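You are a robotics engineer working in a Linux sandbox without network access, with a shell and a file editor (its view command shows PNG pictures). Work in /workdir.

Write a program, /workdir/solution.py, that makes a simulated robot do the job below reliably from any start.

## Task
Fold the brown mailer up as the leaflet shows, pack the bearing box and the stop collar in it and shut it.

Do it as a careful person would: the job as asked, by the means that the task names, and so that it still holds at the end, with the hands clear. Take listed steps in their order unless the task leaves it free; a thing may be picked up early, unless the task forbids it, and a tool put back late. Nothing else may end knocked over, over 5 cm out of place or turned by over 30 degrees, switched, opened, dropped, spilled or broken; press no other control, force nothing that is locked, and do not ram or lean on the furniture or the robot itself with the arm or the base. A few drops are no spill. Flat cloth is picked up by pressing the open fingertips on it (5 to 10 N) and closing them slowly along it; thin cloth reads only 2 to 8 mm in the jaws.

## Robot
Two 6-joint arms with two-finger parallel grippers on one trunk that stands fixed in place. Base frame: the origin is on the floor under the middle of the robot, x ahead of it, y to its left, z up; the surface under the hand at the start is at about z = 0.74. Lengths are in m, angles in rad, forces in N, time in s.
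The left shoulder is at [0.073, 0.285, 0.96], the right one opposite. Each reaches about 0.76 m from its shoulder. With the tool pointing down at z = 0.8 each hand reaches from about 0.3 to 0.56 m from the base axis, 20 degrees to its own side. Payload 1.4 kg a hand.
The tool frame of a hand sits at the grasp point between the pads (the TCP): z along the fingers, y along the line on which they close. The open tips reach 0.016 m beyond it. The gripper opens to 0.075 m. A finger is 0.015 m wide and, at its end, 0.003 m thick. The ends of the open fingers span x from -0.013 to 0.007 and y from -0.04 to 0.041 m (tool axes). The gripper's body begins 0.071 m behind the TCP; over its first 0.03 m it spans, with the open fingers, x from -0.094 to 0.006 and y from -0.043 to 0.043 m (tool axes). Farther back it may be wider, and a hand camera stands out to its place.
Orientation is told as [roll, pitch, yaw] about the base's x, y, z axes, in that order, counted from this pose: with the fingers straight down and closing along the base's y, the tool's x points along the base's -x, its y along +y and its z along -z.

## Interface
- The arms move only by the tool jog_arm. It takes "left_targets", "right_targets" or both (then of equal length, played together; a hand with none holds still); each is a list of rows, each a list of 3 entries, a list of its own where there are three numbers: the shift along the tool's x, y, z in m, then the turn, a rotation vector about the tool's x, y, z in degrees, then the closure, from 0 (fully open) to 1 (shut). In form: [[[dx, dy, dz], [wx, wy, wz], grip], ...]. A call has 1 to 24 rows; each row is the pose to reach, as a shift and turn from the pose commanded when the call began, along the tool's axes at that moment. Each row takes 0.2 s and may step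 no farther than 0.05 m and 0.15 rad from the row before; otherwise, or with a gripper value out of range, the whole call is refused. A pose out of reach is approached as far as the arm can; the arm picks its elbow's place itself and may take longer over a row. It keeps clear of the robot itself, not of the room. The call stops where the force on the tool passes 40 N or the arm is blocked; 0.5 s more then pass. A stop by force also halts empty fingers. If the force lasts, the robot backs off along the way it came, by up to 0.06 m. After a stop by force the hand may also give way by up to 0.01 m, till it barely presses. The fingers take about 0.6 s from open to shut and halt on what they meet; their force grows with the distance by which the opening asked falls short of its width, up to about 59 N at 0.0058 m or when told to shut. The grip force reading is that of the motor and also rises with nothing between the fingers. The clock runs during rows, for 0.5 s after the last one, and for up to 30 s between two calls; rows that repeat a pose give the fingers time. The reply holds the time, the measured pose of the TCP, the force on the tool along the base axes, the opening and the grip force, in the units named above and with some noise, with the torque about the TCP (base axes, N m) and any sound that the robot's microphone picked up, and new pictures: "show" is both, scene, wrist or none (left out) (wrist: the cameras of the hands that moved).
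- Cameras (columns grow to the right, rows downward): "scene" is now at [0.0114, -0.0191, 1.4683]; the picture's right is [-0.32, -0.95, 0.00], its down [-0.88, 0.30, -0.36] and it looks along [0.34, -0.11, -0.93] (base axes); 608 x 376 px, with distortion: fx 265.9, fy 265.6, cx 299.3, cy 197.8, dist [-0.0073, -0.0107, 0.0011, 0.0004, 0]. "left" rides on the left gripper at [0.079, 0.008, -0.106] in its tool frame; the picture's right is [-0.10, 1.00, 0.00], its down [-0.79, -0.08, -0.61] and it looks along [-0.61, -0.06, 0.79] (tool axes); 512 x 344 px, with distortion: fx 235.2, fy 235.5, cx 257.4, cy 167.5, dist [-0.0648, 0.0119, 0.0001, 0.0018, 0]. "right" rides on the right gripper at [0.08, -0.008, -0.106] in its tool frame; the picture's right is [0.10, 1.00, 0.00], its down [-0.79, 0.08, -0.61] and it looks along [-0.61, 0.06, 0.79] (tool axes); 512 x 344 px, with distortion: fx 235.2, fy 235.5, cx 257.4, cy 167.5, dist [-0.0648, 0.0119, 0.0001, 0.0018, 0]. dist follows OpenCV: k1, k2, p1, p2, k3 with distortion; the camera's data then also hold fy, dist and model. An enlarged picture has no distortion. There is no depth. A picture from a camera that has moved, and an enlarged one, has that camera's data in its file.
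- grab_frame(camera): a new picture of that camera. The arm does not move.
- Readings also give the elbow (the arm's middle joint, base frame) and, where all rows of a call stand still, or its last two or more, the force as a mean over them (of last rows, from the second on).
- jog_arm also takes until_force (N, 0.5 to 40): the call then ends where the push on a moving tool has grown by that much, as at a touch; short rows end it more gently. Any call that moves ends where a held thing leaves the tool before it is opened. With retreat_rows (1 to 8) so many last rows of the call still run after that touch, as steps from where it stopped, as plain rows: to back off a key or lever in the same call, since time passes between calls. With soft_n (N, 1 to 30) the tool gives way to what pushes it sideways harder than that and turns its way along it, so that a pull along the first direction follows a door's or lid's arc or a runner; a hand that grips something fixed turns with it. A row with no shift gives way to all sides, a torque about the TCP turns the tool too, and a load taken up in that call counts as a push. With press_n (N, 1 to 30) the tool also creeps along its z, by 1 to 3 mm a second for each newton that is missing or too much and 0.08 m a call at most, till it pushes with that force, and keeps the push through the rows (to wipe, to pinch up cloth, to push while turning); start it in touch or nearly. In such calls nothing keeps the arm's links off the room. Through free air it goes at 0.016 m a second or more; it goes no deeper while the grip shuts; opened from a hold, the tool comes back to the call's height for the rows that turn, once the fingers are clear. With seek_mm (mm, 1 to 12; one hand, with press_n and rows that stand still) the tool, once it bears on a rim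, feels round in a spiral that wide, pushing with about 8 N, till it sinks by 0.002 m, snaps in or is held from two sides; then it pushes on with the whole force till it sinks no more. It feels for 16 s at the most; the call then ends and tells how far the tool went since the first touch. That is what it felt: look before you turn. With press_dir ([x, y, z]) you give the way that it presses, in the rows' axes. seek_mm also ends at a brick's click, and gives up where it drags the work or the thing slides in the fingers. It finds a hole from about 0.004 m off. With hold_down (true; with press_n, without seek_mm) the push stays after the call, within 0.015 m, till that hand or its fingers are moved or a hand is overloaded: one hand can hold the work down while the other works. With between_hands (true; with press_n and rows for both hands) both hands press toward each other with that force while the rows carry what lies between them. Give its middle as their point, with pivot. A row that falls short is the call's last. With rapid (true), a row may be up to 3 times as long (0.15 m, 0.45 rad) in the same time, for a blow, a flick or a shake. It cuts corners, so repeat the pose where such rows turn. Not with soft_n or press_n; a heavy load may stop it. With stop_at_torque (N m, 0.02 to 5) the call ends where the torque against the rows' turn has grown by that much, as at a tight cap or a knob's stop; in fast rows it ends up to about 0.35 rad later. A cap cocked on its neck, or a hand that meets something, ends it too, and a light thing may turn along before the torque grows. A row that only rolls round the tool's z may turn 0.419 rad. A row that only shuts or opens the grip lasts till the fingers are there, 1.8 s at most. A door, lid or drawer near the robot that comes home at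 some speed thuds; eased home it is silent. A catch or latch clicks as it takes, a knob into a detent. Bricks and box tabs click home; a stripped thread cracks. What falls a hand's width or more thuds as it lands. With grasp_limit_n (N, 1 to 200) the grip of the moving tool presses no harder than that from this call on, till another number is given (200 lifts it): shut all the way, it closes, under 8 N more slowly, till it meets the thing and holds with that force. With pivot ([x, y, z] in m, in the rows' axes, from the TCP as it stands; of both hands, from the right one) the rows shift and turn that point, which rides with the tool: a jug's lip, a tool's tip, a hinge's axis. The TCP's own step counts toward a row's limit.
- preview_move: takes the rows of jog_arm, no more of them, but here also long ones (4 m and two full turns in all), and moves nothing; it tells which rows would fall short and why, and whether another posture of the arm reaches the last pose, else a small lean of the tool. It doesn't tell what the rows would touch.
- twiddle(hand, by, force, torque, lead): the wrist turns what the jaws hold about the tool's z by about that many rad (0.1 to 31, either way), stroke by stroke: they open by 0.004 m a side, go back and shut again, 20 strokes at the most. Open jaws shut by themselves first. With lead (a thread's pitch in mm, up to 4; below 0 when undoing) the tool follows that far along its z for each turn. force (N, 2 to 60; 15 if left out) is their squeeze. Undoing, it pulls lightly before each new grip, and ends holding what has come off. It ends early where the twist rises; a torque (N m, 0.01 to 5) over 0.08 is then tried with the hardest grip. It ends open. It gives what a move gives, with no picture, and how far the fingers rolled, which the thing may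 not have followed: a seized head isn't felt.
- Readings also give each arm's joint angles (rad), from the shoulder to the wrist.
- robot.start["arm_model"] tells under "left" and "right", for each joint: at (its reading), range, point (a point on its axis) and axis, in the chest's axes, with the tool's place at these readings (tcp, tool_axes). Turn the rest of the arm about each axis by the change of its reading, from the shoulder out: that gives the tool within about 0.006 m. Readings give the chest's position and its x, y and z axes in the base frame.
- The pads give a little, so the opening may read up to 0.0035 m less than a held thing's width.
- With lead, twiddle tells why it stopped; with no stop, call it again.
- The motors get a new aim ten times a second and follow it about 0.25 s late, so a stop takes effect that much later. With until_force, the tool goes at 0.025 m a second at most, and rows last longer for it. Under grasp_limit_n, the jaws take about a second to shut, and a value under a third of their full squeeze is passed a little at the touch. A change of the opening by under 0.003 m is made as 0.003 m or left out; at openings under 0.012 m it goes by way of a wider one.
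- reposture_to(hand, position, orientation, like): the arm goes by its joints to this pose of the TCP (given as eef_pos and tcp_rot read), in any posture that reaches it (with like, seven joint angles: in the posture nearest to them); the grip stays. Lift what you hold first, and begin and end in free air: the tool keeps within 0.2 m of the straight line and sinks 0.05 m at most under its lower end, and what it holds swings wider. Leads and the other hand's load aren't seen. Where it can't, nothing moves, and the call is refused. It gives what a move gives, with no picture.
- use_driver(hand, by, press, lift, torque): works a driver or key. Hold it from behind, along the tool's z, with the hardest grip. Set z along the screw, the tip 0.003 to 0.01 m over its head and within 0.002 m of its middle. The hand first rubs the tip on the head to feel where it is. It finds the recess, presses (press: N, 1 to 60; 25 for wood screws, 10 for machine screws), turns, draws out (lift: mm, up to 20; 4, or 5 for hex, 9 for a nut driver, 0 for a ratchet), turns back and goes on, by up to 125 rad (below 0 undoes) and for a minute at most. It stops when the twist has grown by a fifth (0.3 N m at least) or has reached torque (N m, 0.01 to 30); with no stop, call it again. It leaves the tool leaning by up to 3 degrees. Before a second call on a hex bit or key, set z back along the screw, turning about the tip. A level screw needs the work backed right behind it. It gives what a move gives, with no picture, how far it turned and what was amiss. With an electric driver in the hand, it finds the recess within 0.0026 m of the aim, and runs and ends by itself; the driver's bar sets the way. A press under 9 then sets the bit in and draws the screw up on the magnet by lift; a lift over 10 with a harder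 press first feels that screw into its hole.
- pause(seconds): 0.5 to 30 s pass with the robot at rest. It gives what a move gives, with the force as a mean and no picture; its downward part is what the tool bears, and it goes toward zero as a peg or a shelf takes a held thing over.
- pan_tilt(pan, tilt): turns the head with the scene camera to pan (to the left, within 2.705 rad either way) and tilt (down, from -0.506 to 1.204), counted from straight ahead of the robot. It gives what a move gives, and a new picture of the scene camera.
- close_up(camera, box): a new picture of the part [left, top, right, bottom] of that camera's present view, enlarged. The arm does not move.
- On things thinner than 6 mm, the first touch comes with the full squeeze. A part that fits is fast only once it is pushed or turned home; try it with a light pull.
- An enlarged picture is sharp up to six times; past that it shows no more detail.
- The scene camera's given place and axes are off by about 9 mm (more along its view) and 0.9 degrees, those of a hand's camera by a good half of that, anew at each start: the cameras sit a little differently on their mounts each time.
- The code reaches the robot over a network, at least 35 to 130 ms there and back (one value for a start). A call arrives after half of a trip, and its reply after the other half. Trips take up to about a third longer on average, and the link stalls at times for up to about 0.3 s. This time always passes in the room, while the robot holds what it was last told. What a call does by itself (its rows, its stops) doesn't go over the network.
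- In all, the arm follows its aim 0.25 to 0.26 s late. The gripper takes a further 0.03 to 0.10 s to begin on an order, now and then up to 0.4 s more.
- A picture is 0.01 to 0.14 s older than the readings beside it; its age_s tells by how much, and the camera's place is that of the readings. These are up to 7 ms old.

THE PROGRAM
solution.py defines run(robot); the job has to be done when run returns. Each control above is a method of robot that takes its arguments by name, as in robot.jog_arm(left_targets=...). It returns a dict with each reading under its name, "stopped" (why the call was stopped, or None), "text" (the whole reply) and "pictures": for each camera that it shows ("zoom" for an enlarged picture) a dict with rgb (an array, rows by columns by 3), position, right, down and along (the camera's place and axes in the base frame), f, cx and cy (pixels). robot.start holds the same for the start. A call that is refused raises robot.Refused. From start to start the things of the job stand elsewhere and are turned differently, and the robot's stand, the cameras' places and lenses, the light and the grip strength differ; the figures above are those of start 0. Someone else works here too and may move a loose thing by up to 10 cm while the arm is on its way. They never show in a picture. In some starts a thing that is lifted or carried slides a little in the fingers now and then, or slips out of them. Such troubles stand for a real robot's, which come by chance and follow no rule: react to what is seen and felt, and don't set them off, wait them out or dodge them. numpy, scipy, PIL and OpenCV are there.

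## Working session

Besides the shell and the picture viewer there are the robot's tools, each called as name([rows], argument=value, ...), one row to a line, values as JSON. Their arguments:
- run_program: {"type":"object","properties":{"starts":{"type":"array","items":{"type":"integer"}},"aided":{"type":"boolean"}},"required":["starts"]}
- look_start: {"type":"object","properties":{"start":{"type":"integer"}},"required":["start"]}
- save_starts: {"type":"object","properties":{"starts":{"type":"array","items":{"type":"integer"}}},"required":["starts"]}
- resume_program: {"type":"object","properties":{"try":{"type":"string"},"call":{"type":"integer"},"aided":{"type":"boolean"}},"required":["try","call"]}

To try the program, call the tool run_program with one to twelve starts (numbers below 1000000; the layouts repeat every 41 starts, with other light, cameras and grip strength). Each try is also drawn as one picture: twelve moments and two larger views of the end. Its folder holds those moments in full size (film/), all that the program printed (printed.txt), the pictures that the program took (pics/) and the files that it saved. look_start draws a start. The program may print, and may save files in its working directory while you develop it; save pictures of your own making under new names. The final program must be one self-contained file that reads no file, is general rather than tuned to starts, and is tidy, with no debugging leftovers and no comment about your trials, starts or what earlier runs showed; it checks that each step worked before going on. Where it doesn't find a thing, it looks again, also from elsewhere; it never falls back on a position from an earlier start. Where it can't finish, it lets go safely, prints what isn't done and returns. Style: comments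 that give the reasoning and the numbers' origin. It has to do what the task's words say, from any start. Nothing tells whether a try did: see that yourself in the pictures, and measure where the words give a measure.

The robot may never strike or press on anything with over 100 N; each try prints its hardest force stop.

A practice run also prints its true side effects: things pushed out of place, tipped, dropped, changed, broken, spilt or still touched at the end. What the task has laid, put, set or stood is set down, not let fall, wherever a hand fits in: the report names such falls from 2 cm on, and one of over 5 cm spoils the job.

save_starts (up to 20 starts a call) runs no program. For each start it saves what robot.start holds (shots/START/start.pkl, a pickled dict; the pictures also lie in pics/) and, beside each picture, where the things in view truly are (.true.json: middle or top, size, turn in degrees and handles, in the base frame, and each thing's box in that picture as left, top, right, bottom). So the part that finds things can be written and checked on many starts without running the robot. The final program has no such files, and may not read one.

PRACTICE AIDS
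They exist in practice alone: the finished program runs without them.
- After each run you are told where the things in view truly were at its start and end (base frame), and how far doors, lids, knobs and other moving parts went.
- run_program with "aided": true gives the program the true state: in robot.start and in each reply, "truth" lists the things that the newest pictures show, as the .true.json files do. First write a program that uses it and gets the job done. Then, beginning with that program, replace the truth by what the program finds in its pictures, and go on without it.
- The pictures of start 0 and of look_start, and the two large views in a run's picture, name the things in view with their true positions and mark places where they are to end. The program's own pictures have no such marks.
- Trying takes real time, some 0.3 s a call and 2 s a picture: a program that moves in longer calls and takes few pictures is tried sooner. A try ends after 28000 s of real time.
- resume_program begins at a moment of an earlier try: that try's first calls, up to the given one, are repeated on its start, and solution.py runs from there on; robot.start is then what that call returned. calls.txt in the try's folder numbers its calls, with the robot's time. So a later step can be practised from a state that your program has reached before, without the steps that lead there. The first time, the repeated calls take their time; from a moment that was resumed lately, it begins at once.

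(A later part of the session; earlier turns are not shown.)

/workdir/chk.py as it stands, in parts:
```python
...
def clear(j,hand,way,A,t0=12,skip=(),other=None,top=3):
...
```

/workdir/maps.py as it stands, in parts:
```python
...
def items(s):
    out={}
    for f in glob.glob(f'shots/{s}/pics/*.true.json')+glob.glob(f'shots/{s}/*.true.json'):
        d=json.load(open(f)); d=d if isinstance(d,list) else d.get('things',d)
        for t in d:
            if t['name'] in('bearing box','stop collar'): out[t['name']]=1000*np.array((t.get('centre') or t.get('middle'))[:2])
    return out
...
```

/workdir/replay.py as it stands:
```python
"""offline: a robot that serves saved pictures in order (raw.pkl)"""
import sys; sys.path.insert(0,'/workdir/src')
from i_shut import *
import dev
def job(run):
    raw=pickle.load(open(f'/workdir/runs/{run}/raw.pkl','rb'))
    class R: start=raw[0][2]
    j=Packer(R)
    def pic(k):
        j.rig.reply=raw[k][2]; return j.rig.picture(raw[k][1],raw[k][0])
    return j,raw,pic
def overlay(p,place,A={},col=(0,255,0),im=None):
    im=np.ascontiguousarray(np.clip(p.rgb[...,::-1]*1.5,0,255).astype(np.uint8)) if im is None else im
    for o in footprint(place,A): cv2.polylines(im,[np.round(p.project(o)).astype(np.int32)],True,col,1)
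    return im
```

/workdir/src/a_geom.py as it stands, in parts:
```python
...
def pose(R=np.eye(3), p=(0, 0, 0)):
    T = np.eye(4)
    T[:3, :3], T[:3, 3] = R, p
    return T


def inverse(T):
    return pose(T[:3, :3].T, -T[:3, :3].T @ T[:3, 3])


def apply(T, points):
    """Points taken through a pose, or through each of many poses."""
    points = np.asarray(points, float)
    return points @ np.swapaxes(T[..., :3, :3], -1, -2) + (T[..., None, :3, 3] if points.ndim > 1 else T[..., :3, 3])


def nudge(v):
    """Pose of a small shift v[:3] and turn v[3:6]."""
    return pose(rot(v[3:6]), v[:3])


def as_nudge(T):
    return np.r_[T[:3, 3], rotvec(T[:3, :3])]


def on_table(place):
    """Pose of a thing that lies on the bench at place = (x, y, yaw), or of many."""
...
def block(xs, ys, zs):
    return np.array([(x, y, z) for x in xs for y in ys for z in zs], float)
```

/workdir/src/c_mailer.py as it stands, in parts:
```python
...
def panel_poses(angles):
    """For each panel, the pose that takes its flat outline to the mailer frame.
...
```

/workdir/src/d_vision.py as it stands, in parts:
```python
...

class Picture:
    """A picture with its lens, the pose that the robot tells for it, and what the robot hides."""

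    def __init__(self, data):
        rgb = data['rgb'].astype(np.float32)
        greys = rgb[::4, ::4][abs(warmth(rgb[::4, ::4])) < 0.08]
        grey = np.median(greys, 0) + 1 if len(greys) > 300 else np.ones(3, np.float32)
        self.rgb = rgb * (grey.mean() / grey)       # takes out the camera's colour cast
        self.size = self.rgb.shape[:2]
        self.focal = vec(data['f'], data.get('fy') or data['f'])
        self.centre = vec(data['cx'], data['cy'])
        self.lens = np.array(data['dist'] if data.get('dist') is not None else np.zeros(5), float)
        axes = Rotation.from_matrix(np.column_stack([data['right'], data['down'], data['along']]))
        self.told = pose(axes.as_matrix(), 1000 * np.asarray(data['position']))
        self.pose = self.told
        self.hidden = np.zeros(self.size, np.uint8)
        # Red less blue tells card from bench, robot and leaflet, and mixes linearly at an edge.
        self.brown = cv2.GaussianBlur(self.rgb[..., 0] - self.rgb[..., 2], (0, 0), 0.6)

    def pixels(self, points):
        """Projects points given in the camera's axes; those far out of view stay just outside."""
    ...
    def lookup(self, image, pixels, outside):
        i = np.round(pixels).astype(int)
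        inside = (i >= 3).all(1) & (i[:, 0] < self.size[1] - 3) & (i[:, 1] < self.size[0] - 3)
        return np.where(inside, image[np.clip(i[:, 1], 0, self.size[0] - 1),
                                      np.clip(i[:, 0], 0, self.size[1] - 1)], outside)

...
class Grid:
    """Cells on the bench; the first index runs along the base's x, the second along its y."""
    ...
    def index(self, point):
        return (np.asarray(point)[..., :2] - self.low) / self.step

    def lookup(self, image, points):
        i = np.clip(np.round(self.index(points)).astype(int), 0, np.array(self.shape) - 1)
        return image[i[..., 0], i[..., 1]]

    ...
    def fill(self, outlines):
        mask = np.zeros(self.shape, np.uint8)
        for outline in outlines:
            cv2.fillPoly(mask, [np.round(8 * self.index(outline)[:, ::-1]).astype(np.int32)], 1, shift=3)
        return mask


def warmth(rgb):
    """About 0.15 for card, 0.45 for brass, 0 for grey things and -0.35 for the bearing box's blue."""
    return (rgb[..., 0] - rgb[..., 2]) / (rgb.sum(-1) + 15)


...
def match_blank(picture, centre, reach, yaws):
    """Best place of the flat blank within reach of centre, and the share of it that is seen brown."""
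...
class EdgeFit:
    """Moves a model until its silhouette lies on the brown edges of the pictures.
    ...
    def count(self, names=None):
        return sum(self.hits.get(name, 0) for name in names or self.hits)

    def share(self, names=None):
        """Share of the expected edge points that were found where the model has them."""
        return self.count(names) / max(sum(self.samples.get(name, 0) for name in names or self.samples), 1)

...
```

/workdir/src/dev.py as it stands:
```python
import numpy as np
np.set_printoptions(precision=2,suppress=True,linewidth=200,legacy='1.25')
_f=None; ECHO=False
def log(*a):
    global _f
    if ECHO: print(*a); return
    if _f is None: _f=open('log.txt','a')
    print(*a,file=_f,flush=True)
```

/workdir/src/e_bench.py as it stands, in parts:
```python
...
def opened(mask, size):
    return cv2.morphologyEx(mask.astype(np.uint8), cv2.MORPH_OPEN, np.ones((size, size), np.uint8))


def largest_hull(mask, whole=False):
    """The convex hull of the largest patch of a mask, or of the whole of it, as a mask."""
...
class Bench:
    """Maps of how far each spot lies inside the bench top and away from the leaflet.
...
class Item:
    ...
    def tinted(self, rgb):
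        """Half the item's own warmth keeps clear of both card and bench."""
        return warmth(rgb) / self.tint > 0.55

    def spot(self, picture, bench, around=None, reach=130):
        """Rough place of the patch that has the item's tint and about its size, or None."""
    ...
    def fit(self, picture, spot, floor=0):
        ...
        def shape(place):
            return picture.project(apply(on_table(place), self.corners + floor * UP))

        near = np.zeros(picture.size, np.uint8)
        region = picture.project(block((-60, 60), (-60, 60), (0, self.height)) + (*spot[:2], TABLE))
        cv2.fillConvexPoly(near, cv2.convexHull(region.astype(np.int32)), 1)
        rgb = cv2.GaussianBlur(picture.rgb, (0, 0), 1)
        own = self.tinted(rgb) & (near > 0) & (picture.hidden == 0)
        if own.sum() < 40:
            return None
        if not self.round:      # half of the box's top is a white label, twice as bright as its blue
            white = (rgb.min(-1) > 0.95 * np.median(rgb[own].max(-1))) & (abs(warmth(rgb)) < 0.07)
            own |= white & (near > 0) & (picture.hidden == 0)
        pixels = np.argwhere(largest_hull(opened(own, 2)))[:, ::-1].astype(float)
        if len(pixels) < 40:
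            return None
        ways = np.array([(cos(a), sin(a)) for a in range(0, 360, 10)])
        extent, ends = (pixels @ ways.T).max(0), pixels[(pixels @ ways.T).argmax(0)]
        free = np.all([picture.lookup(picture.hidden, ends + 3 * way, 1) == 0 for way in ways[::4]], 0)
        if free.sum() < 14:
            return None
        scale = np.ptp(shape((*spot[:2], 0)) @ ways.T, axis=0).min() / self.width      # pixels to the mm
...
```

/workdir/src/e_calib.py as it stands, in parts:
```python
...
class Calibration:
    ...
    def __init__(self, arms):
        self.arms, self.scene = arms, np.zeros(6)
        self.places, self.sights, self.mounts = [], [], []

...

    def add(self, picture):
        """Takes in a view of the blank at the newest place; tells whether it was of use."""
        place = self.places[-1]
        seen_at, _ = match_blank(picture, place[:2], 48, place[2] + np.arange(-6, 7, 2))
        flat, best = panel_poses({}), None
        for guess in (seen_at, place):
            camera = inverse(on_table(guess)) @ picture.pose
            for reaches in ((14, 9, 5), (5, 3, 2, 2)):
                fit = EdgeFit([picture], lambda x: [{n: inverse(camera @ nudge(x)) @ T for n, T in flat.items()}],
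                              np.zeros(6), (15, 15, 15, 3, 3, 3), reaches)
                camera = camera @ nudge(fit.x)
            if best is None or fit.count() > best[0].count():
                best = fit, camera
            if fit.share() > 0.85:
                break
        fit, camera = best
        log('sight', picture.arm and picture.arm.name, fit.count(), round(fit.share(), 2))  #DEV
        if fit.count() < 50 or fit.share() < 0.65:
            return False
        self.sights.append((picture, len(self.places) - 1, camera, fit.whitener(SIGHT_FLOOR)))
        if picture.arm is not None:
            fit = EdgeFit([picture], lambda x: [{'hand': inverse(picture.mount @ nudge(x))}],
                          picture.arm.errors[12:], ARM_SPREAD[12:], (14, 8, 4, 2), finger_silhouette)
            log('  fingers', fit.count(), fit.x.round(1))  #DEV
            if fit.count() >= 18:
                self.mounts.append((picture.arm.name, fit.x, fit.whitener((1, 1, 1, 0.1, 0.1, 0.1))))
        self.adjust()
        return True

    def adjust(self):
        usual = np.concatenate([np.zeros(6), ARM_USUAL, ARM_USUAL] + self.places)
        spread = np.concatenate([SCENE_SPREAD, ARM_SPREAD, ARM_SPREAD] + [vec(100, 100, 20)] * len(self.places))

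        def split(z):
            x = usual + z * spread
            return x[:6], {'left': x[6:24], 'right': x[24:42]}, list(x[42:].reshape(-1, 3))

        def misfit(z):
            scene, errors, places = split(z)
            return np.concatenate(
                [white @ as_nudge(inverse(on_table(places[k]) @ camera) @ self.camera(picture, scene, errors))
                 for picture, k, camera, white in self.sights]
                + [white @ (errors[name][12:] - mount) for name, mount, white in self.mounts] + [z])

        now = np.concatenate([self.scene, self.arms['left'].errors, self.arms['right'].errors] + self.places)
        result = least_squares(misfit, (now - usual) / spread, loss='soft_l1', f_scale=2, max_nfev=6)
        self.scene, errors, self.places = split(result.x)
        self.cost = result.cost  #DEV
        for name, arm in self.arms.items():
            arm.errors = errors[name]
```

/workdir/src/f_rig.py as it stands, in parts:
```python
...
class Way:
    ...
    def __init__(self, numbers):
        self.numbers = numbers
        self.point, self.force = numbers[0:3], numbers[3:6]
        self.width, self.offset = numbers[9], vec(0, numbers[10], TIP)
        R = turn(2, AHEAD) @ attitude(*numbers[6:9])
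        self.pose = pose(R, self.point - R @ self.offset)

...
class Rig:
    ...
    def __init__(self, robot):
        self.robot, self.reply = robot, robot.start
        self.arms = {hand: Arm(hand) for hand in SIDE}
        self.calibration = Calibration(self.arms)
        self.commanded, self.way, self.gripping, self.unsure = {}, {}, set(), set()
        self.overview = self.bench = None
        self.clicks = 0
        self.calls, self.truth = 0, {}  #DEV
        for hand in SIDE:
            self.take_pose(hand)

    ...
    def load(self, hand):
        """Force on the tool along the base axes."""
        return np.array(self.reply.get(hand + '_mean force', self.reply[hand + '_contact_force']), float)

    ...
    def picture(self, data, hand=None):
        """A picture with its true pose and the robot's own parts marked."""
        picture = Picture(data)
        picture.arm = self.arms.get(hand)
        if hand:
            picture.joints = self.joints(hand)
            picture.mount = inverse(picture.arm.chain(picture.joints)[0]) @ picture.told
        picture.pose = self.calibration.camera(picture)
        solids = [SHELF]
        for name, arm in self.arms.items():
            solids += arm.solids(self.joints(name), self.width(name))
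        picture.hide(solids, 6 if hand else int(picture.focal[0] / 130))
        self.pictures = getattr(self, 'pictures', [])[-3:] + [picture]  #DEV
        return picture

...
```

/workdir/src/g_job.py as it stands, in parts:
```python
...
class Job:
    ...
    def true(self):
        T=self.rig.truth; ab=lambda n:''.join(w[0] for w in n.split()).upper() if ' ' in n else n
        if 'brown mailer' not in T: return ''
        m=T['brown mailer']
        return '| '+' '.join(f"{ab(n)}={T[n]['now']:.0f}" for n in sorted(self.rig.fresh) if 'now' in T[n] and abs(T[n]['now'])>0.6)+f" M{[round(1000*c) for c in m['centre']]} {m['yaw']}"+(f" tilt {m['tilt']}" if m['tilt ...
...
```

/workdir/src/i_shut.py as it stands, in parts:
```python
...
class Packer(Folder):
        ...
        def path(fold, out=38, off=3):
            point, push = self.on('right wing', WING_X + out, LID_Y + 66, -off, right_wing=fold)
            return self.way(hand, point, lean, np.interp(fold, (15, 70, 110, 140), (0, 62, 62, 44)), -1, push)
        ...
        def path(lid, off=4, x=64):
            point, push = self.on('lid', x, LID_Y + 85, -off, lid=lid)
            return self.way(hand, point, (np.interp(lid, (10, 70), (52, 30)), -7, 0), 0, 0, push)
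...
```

View /workdir/v/m.png

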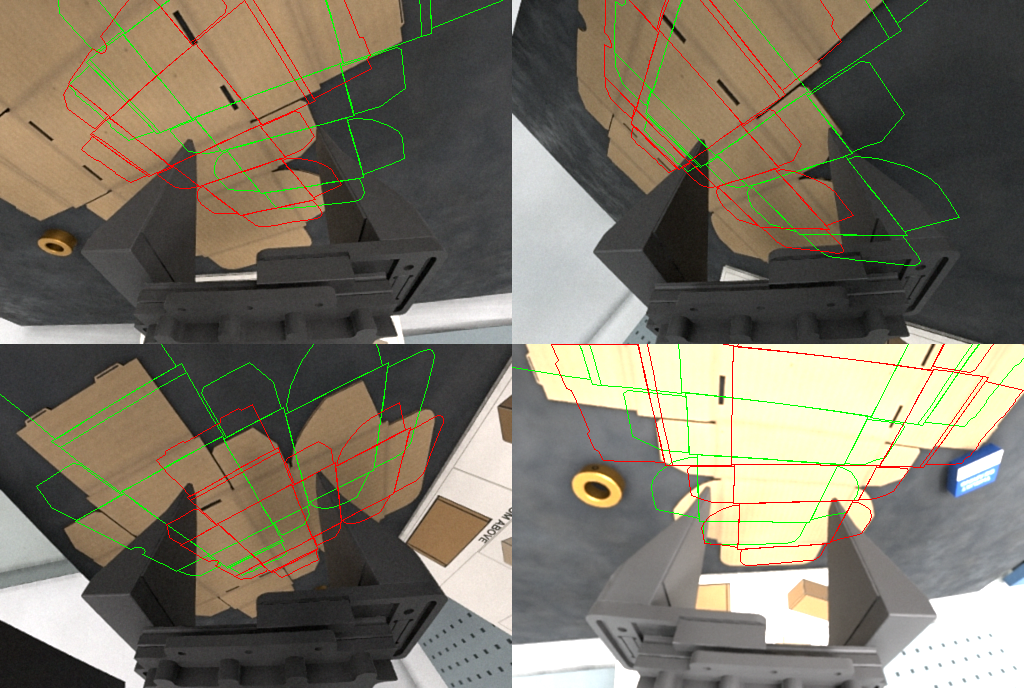

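```bash
cd /workdir && python3 - <<'E'
s=open('src/e_calib.py').read()
a=s.index("    def add(self, picture):"); b=s.index("        self.sights.append(")
s=s[:a]+'''    def guesses(self, picture):
        """Camera poses over the blank that are worth refining, the likeliest first.

        Before calibration a hand camera may look up to 15 degrees past where it is believed to,
        so all such turns are tried: brown should lie just inside the outline and not outside."""
        camera = inverse(on_table(self.place)) @ picture.pose
        points, outward = (np.vstack([EDGES[name][k] for name in PANELS])[::2] for k in (0, 1))
        grid = Grid((-260, -150), (260, 320), 1)
        outer = grid.lookup(grid.fill([panel[3] for panel in PANELS.values()]), points + 6 * outward) == 0
        pairs = apply(inverse(camera), np.vstack([(points + k * outward)[outer] for k in (-9, 9)]))
        brown = cv2.GaussianBlur((warmth(picture.rgb) > 0.08).astype(np.float32), (0, 0), 3)
        brown[picture.hidden > 0] = np.nan
        turns = block(*(np.arange(-most, most + 1, step) for most, step in ((15, 1.5), (15, 1.5), (8, 4))))
        scores = []
        for R in rot(turns):
            inside, outside = picture.lookup(brown, picture.pixels(pairs @ R), np.nan).reshape(2, -1)
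            scores.append(np.nansum(inside - outside - 0.3))
        chosen = []
        for by in turns[np.argsort(scores)[::-1]]:
            if all(np.linalg.norm(by - other) > 5 for other in chosen) and len(chosen) < 4:
                chosen.append(by)
        return [camera @ pose(rot(by)) for by in chosen]

    def add(self, picture):
        """Takes in a view of the blank; tells whether it was of use."""
        flat, best = panel_poses({}), None
        for camera in self.guesses(picture):
            for reaches in ((20, 14, 9), (9, 5, 3), (3, 2, 2)):
                fit = EdgeFit([picture], lambda x: [{n: inverse(camera @ nudge(x)) @ T for n, T in flat.items()}],
                              np.zeros(6), (15, 15, 15, 3, 3, 3), reaches)
                camera = camera @ nudge(fit.x)
            if best is None or fit.count() > best[0].count():
                best = fit, camera
            if fit.share() > 0.8:
                break
        fit, camera = best
        log('sight', picture.arm and picture.arm.name, fit.count(), round(fit.share(), 2))  #DEV
        if fit.count() < 50 or fit.share() < 0.65:
            return False
'''+s[b:]
s=s.replace("self.places, self.sights, self.mounts = [], [], []","self.place, self.sights, self.mounts = None, [], []")
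s=s.replace("(picture, len(self.places) - 1, camera,","(picture, camera,")
s=s.replace("ARM_USUAL, ARM_USUAL] + self.places)","ARM_USUAL, ARM_USUAL, self.place])")
s=s.replace("ARM_SPREAD, ARM_SPREAD] + [vec(100, 100, 20)] * len(self.places))","ARM_SPREAD, ARM_SPREAD, vec(100, 100, 20)])")
s=s.replace("list(x[42:].reshape(-1, 3))","x[42:]").replace("scene, errors, places = split(z)","scene, errors, place = split(z)")
s=s.replace("on_table(places[k])","on_table(place)").replace("for picture, k, camera, white in self.sights","for picture, camera, white in self.sights")
s=s.replace("self.arms['right'].errors] + self.places)","self.arms['right'].errors, self.place])").replace("self.scene, errors, self.places = split","self.scene, errors, self.place = split")
open('src/e_calib.py','w').write(s)
s=open('src/e_bench.py').read()
old=s[s.index("        if not self.round:      # half"):s.index("        pixels = np.argwhere(largest_hull")]
s=s.replace(old,'''        if not self.round:      # its shadow is bluish too, but faintly; half of its top is a white label
            blue = rgb[..., 2] - rgb[..., 0]
            own &= blue > 0.25 * np.percentile(blue[own], 90)
            white = (rgb.min(-1) > 0.7 * np.percentile(rgb[own][:, 2], 75)) & (warmth(rgb) < 0.07)
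            own |= white & (near > 0) & (picture.hidden == 0)
''')
open('src/e_bench.py','w').write(s)
E
cat > /tmp/t2.py <<'E'
import sys,time; sys.path.insert(0,'/workdir')
from replay import *
import e_calib
L=[]; e_calib.log=lambda *a:L.append(a)
for s in map(int,sys.argv[1:]):
    t=time.time(); L.clear()
    j,raw,pic=job(f'073_start{s}'); p=pic(0); c=j.rig.calibration; c.place,_=match_blank(p,vec(400,-50),300,np.arange(-180,180,4))
    n=max(k for k in range(len(raw)) if raw[k][0])
    for k in range(1,n+1): c.add(pic(k))
    print(s,' '.join(f'{(a[1] or "s")[0]}{a[2]}/{a[3]}' for a in L if a[0]=='sight'),'cost %.0f'%c.cost,c.place,'%.0fs'%(time.time()-t))
    if s==8: print(*(a.errors.round(1) for a in j.rig.arms.values()),sep='\n')
    j.rig.bench=Bench(pic(n+1),c.place); j.place=c.place; j.rig.overview=pic(n+1); j.rig.robot=None
    it=j.items[0]; spot=it.spot(j.rig.overview,j.rig.bench)
    if spot is not None: print('   box',it.fit(pic(n+3),spot))
    pickle.dump(j,open(f'/workdir/surv/{s}.pkl','wb'))
E
mkdir -p surv; (python3 /tmp/t2.py 0 1 2 3 4 & python3 /tmp/t2.py 5 6 7 8 9; wait) | cut -c1-190; grep item log.txt | tail -10
```

```text
0 s185/0.94 l136/0.94 l11/0.12 l141/0.9 l20/0.2 r95/0.91 r72/0.87 r90/0.92 r104/0.88 cost 15 [355.74 -92.08 -20.69] 10s
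   box [220.33 202.6   20.07]
1 s168/0.93 l99/0.91 l95/0.87 l93/0.87 l80/0.89 r99/0.89 r116/0.9 r140/0.94 r72/0.89 cost 33 [ 279.74  -20.94 -105.23] 8s
   box [325.84 294.05  72.9 ]
2 s169/0.92 l91/0.91 l95/0.97 l92/0.87 l81/0.93 r124/0.91 r128/0.94 r158/0.91 r99/0.9 cost 44 [ 300.34  -71.31 -122.31] 8s
   box [296.9  213.43  45.87]
3 s238/0.94 l115/0.97 l124/0.98 l148/0.94 l122/0.89 r115/0.9 r125/0.93 r156/0.93 r103/0.94 cost 37 [ 408.15    6.19 -102.86] 9s
   box None
4 s147/0.91 l109/0.96 l119/0.94 r142/0.94 r166/0.94 cost 16 [ 376.31 -136.34   37.58] 4s
   box [392.66 258.62 -32.03]
5 s147/0.92 l88/0.92 l94/0.88 l84/0.81 l67/0.93 r95/0.9 r124/0.92 r135/0.9 r73/0.81 cost 44 [ 237.86   14.13 -114.75] 9s
6 s232/0.92 l141/0.95 l123/0.9 l133/0.91 l83/0.88 r174/0.98 r144/0.94 r146/0.91 r124/0.96 cost 28 [466.24 -63.29 -77.5 ] 8s
   box [566.23 197.61  -9.59]
7 s183/0.94 l110/0.98 l105/0.92 l117/0.95 l69/0.87 r97/0.89 r127/0.92 r139/0.93 r73/0.88 cost 38 [ 309.78 -179.54 -106.98] 8s
   box [236.68 235.37  12.08]
8 s238/0.95 l46/0.57 l83/0.95 l138/0.93 l94/0.92 r101/0.9 r104/0.97 r133/0.92 r100/0.9 cost 33 [ 376.6  -187.36  -68.53] 9s
[ 0.8  0.6  0.6  7.3 -2.2  1.5 19.2 -3.9 -4.8 -0.  -0.3  0.   2.9  4.6  3.5  0.3 -0.1  0. ]
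[ 0.9  0.4 -0.3  0.3  1.  -0.9 -6.   4.7 -4.4 -0.  -1.2  0.1 -0.1  4.3 -0.5 -0.5  0.4 -0.1]
   box [381.84 223.53  38.89]
9 s193/0.93 l109/0.93 l122/0.92 l135/0.93 l69/0.91 r111/0.98 r127/0.97 r148/0.94 r85/0.93 cost 36 [335.75  14.2  -95.45] 6s
   box [434.25 240.69  32.32]
  item bearing box [220.3 202.6  20.1] miss 0.4 18
  item bearing box [566.2 197.6  -9.6] miss 0.7 36
  item bearing box [325.8 294.1  72.9] miss 1.2 36
  item bearing box [236.7 235.4  12.1] miss 1.0 20
  item bearing box [296.9 213.4  45.9] miss 1.3 36
  item bearing box [381.8 223.5  38.9] miss 0.8 36
  item bearing box [542.7 277.1  28.5] miss 6.5 36
  item bearing box [392.7 258.6 -32. ] miss 0.8 36
  item bearing box [434.3 240.7  32.3] miss 1.1 36
```

```bash
cd /workdir && cat > /tmp/t3.py <<'E'
import sys; sys.path.insert(0,'/workdir')
from replay import *
import e_calib
dev.ECHO=True; ims=[]
j,raw,pic=job('073_start0'); p=pic(0); c=j.rig.calibration; c.place,_=match_blank(p,vec(400,-50),300,np.arange(-180,180,4)); c.add(pic(1)); c.add(pic(2))
p=pic(3); im=overlay(p,c.place); old=p.pose
for g,col in zip(c.guesses(p),((0,0,255),(255,0,0))):
    print(as_nudge(inverse(old)@on_table(c.place)@g)); p.pose=on_table(c.place)@g; overlay(p,c.place,col=col,im=im)
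ims+=[im,cv2.cvtColor(((warmth(p.rgb)>0.08)*200+p.hidden*50).astype(np.uint8),cv2.COLOR_GRAY2BGR)]
j,raw,pic=job('073_start3'); p=pic(len(raw)-2); rgb=cv2.GaussianBlur(p.rgb,(0,0),1); it=j.items[0]; own=it.tinted(rgb); blue=rgb[...,2]-rgb[...,0]; print(np.percentile(blue[own],90),np.percentile(rgb[own][:,2],75))
own&=blue>0.25*np.percentile(blue[own],90); white=(rgb.min(-1)>0.7*np.percentile(rgb[own][:,2],75))&(warmth(rgb)<0.07)
ims+=[cv2.resize(np.clip(p.rgb[...,::-1],0,255).astype(np.uint8),(512,344)),cv2.resize(np.dstack([own,white,own*0]).astype(np.uint8)*255,(512,344))]
cv2.imwrite('/workdir/v/m.png',np.vstack([np.hstack(ims[i:i+2]) for i in range(0,4,2)]))
E
python3 /tmp/t3.py | cut -c1-150
```

```text
sight None 185 0.94
sight left 136 0.94
  fingers 20 [ 0.8  0.3 -0.7  0.   0.  -0.2]
[ 0. -0.  0. 15. 15.  8.]
[ 0.  -0.   0.  15.  -4.5 -8. ]
115.60364 175.19913
```

View /workdir/v/m.png

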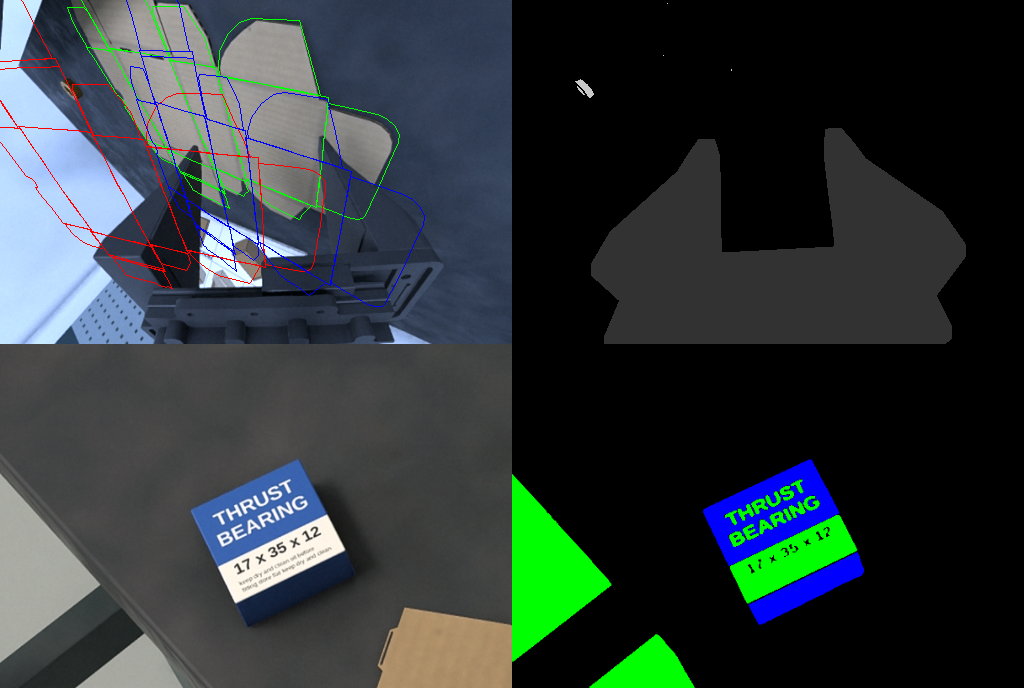

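```bash
cd /workdir && python3 - <<'E'
import json,glob,collections
for s in range(20):
    out={}
    for f in glob.glob(f'shots/{s}/**/*.true.json',recursive=True):
        d=json.load(open(f)); d=d if isinstance(d,list) else d.get('things',d)
        for t in d:
            if t['name'] in('bearing box','stop collar','brown mailer','brown mailer inside','brown mailer lid'): out[t['name']]=[round(1000*x) for x in t.get('size',[])]
    print(s,*(f'{k}:{v}' for k,v in sorted(out.items())))
E
```

```text
0 bearing box:[54, 54, 18] brown mailer:[186, 113, 3] brown mailer inside:[142, 86] brown mailer lid:[] stop collar:[44, 44, 17]
1 bearing box:[54, 54, 18] brown mailer:[186, 113, 3] brown mailer inside:[142, 86] brown mailer lid:[] stop collar:[44, 44, 17]
2 bearing box:[54, 54, 18] brown mailer:[186, 113, 3] brown mailer inside:[142, 86] stop collar:[44, 44, 17]
3 bearing box:[54, 54, 18] brown mailer:[186, 113, 3] brown mailer inside:[142, 86] stop collar:[44, 44, 17]
4 bearing box:[54, 54, 18] brown mailer:[186, 113, 3] brown mailer inside:[142, 86] brown mailer lid:[] stop collar:[44, 44, 17]
5 bearing box:[54, 54, 18] brown mailer:[186, 113, 3] brown mailer inside:[142, 86] brown mailer lid:[] stop collar:[44, 44, 17]
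6 bearing box:[54, 54, 18] brown mailer:[186, 113, 3] brown mailer inside:[142, 86] stop collar:[44, 44, 17]
7 bearing box:[54, 54, 18] brown mailer:[186, 113, 3] brown mailer inside:[142, 86] brown mailer lid:[] stop collar:[44, 44, 17]
8 bearing box:[54, 54, 18] brown mailer:[186, 113, 3] brown mailer inside:[142, 86] stop collar:[44, 44, 17]
9 bearing box:[54, 54, 18] brown mailer:[186, 113, 3] brown mailer inside:[142, 86] brown mailer lid:[] stop collar:[44, 44, 17]
10 bearing box:[54, 54, 18] brown mailer:[186, 113, 3] brown mailer inside:[142, 86] stop collar:[44, 44, 17]
11 bearing box:[54, 54, 18] brown mailer:[186, 113, 3] brown mailer inside:[142, 86] brown mailer lid:[] stop collar:[44, 44, 17]
12 bearing box:[54, 54, 18] brown mailer:[186, 113, 3] brown mailer inside:[142, 86] brown mailer lid:[] stop collar:[44, 44, 17]
13 bearing box:[54, 54, 18] brown mailer:[186, 113, 3] brown mailer inside:[142, 86] brown mailer lid:[] stop collar:[44, 44, 17]
14 bearing box:[54, 54, 18] brown mailer:[186, 113, 3] brown mailer inside:[142, 86] stop collar:[44, 44, 17]
15 bearing box:[54, 54, 18] brown mailer:[186, 113, 3] brown mailer inside:[142, 86] brown mailer lid:[] stop collar:[44, 44, 17]
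16 bearing box:[54, 54, 18] brown mailer:[186, 113, 3] brown mailer inside:[142, 86] stop collar:[44, 44, 17]
17 bearing box:[54, 54, 18] brown mailer:[186, 113, 3] brown mailer inside:[142, 86] stop collar:[44, 44, 17]
18 bearing box:[54, 54, 18] brown mailer:[186, 113, 3] brown mailer inside:[142, 86] stop collar:[44, 44, 17]
19 bearing box:[54, 54, 18] brown mailer:[186, 113, 3] brown mailer inside:[142, 86] stop collar:[44, 44, 17]
```

```bash
cd /workdir && python3 - <<'E'
s=open('src/e_bench.py').read()
s=s.replace("        pixels = np.argwhere(largest_hull(opened(own, 2)))","        own = cv2.morphologyEx(opened(own, 2), cv2.MORPH_CLOSE, np.ones((5, 5), np.uint8))\n        pixels = np.argwhere(largest_hull(own))")
open('src/e_bench.py','w').write(s)
s=open('src/d_vision.py').read()
a=s.index("    def __init__(self, data):"); b=s.index("        self.size = ")
s=s[:a]+'''    def __init__(self, data, gains):
        self.rgb = data['rgb'].astype(np.float32) * gains
'''+s[b:]
s=s.replace('''class Picture:''','''def white_balance(rgb):
    """Gains that take out a camera's colour cast. The foot of each view shows the grey robot."""
    foot = rgb[int(0.75 * len(rgb)):].reshape(-1, 3).astype(np.float32) + 1
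    foot = foot[foot.max(1) < 245]
    return 1 / np.median(foot / foot.mean(1, keepdims=True), 0)


class Picture:''')
open('src/d_vision.py','w').write(s)
s=open('src/f_rig.py').read()
s=s.replace("picture = Picture(data)\n","camera = hand or 'scene'\n        if camera not in self.gains:    # taken from its first view, which is a whole one\n            self.gains[camera] = white_balance(data['rgb'])\n        picture = Picture(data, self.gains[camera])\n")
s=s.replace("self.clicks = 0\n        self.calls","self.clicks, self.gains = 0, {}\n        self.calls")
open('src/f_rig.py','w').write(s)
E
cat > /tmp/t3.py <<'E'
import sys; sys.path.insert(0,'/workdir')
from replay import *
for s in range(10):
    j,raw,pic=job(f'073_start{s}'); out=[]
    for cam in (None,'left','right'):
        ks=[k for k in range(len(raw)) if raw[k][0]==cam][:1 if cam is None else 4]
        G=np.array([white_balance(raw[k][1]['rgb']) for k in ks]); p=pic(ks[0]); w=warmth(cv2.GaussianBlur(p.rgb,(0,0),1.5))[p.hidden==0]
        out.append(f"{(G[:,2]/G[:,0]).round(2)} grey {np.median(w[w<.07]):.3f} card {np.median(w[(w>.07)&(w<.3)]):.2f}")
    print(s,*out,sep=' | ')
E
python3 /tmp/t3.py;  (python3 /tmp/t2.py 0 1 2 3 4 & python3 /tmp/t2.py 5 6 7 8 9; wait) | cut -c1-190; grep item log.txt | tail -9
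```

```text
0 | [0.87] grey -0.019 card 0.15 | [0.79 0.78 0.78 0.78] grey -0.016 card 0.15 | [0.99 1.   0.98 0.98] grey -0.018 card 0.14
1 | [1.05] grey -0.008 card 0.15 | [0.96 0.96 0.94 0.95] grey -0.020 card 0.14 | [0.97 0.97 0.97 0.99] grey -0.014 card 0.15
2 | [0.87] grey -0.016 card 0.15 | [0.95 0.96 0.95 0.96] grey -0.016 card 0.14 | [0.88 0.88 0.88 0.9 ] grey -0.014 card 0.15
3 | [1.03] grey -0.007 card 0.14 | [1.03 1.   1.02 1.01] grey -0.015 card 0.14 | [1.09 1.09 1.06 1.06] grey -0.016 card 0.13
4 | [0.89] grey -0.014 card 0.15 | [0.97 0.95] grey -0.005 card 0.14 | [1.   0.99] grey -0.017 card 0.14
5 | [0.99] grey -0.011 card 0.15 | [0.98 0.99 0.96 1.  ] grey -0.017 card 0.15 | [0.99 1.01 0.98 1.02] grey -0.013 card 0.15
6 | [1.] grey -0.012 card 0.14 | [0.98 0.98 0.98 0.98] grey -0.014 card 0.15 | [0.86 0.85 0.84 0.86] grey -0.016 card 0.15
7 | [1.05] grey -0.010 card 0.15 | [1.09 1.13 1.1  1.15] grey -0.012 card 0.14 | [1.01 1.   0.99 1.03] grey -0.022 card 0.14
8 | [0.94] grey -0.014 card 0.15 | [1.04 1.04 1.04 1.08] grey -0.012 card 0.14 | [0.92 0.93 0.92 0.95] grey -0.014 card 0.15
9 | [0.99] grey -0.009 card 0.14 | [1.   1.01 1.   1.02] grey -0.014 card 0.14 | [1.03 1.05 1.03 1.05] grey -0.016 card 0.14
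0 s185/0.94 l136/0.94 l135/0.94 l134/0.84 l112/0.92 r95/0.91 r73/0.86 r93/0.95 r101/0.88 cost 31 [355.3  -93.87 -20.39] 9s
   box [218.42 200.11  20.35]
1 s168/0.93 l99/0.92 l96/0.87 l96/0.9 l82/0.89 r99/0.89 r117/0.9 r140/0.95 r72/0.89 cost 33 [ 279.95  -21.09 -105.22] 8s
   box [326.03 293.89 -17.05]
2 s165/0.9 l91/0.91 l97/0.98 l93/0.88 l82/0.94 r124/0.91 r130/0.96 r158/0.91 r101/0.91 cost 42 [ 300.48  -71.19 -122.31] 9s
   box [297.02 213.49  45.84]
3 s237/0.94 l115/0.97 l124/0.98 l147/0.94 l125/0.91 r118/0.92 r127/0.94 r162/0.95 r102/0.94 cost 31 [ 408.39    5.59 -102.78] 9s
   box [535.32 272.84  29.13]
4 s147/0.91 l111/0.97 l120/0.95 r141/0.93 r173/0.97 cost 16 [ 376.29 -136.31   37.56] 4s
   box [392.78 258.61 -32.1 ]
5 s148/0.93 l90/0.94 l95/0.89 l90/0.87 l67/0.93 r95/0.9 r125/0.93 r136/0.91 r76/0.84 cost 43 [ 238.18   14.27 -114.77] 8s
6 s237/0.94 l141/0.95 l123/0.9 l133/0.91 l82/0.88 r173/0.98 r144/0.94 r144/0.9 r123/0.96 cost 28 [466.13 -63.29 -77.49] 8s
   box [566.09 197.63  -9.58]
7 s180/0.93 l112/0.98 l106/0.93 l114/0.93 l70/0.89 r97/0.89 r127/0.93 r140/0.94 r72/0.87 cost 38 [ 309.83 -179.47 -106.99] 10s
   box [236.92 235.28  11.82]
8 s239/0.95 l45/0.56 l83/0.95 l141/0.95 l92/0.91 r101/0.89 r104/0.97 r132/0.92 r101/0.91 cost 33 [ 376.63 -187.54  -68.52] 10s
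[ 0.8  0.7  0.5  7.3 -2.2  1.6 19.  -4.  -4.7 -0.  -0.3  0.   2.9  4.6  3.4  0.3 -0.1  0. ]
[ 0.9  0.4 -0.3  0.3  1.1 -0.8 -5.8  4.8 -4.7 -0.  -1.2  0.1 -0.3  4.4 -0.8 -0.5  0.5 -0.2]
   box [381.84 223.22  38.85]
9 s193/0.93 l109/0.93 l123/0.92 l136/0.94 l69/0.91 r111/0.98 r126/0.97 r149/0.95 r85/0.93 cost 36 [335.79  14.38 -95.47] 6s
   box [434.46 240.8   32.31]
  item bearing box [218.4 200.1  20.3] miss 0.4 18
  item bearing box [566.1 197.6  -9.6] miss 0.7 36
  item bearing box [326.  293.9 -17. ] miss 1.2 36
  item bearing box [236.9 235.3  11.8] miss 0.7 20
  item bearing box [297.  213.5  45.8] miss 1.2 36
  item bearing box [381.8 223.2  38.9] miss 0.8 36
  item bearing box [535.3 272.8  29.1] miss 1.6 36
  item bearing box [392.8 258.6 -32.1] miss 0.8 36
  item bearing box [434.5 240.8  32.3] miss 1.0 36
```

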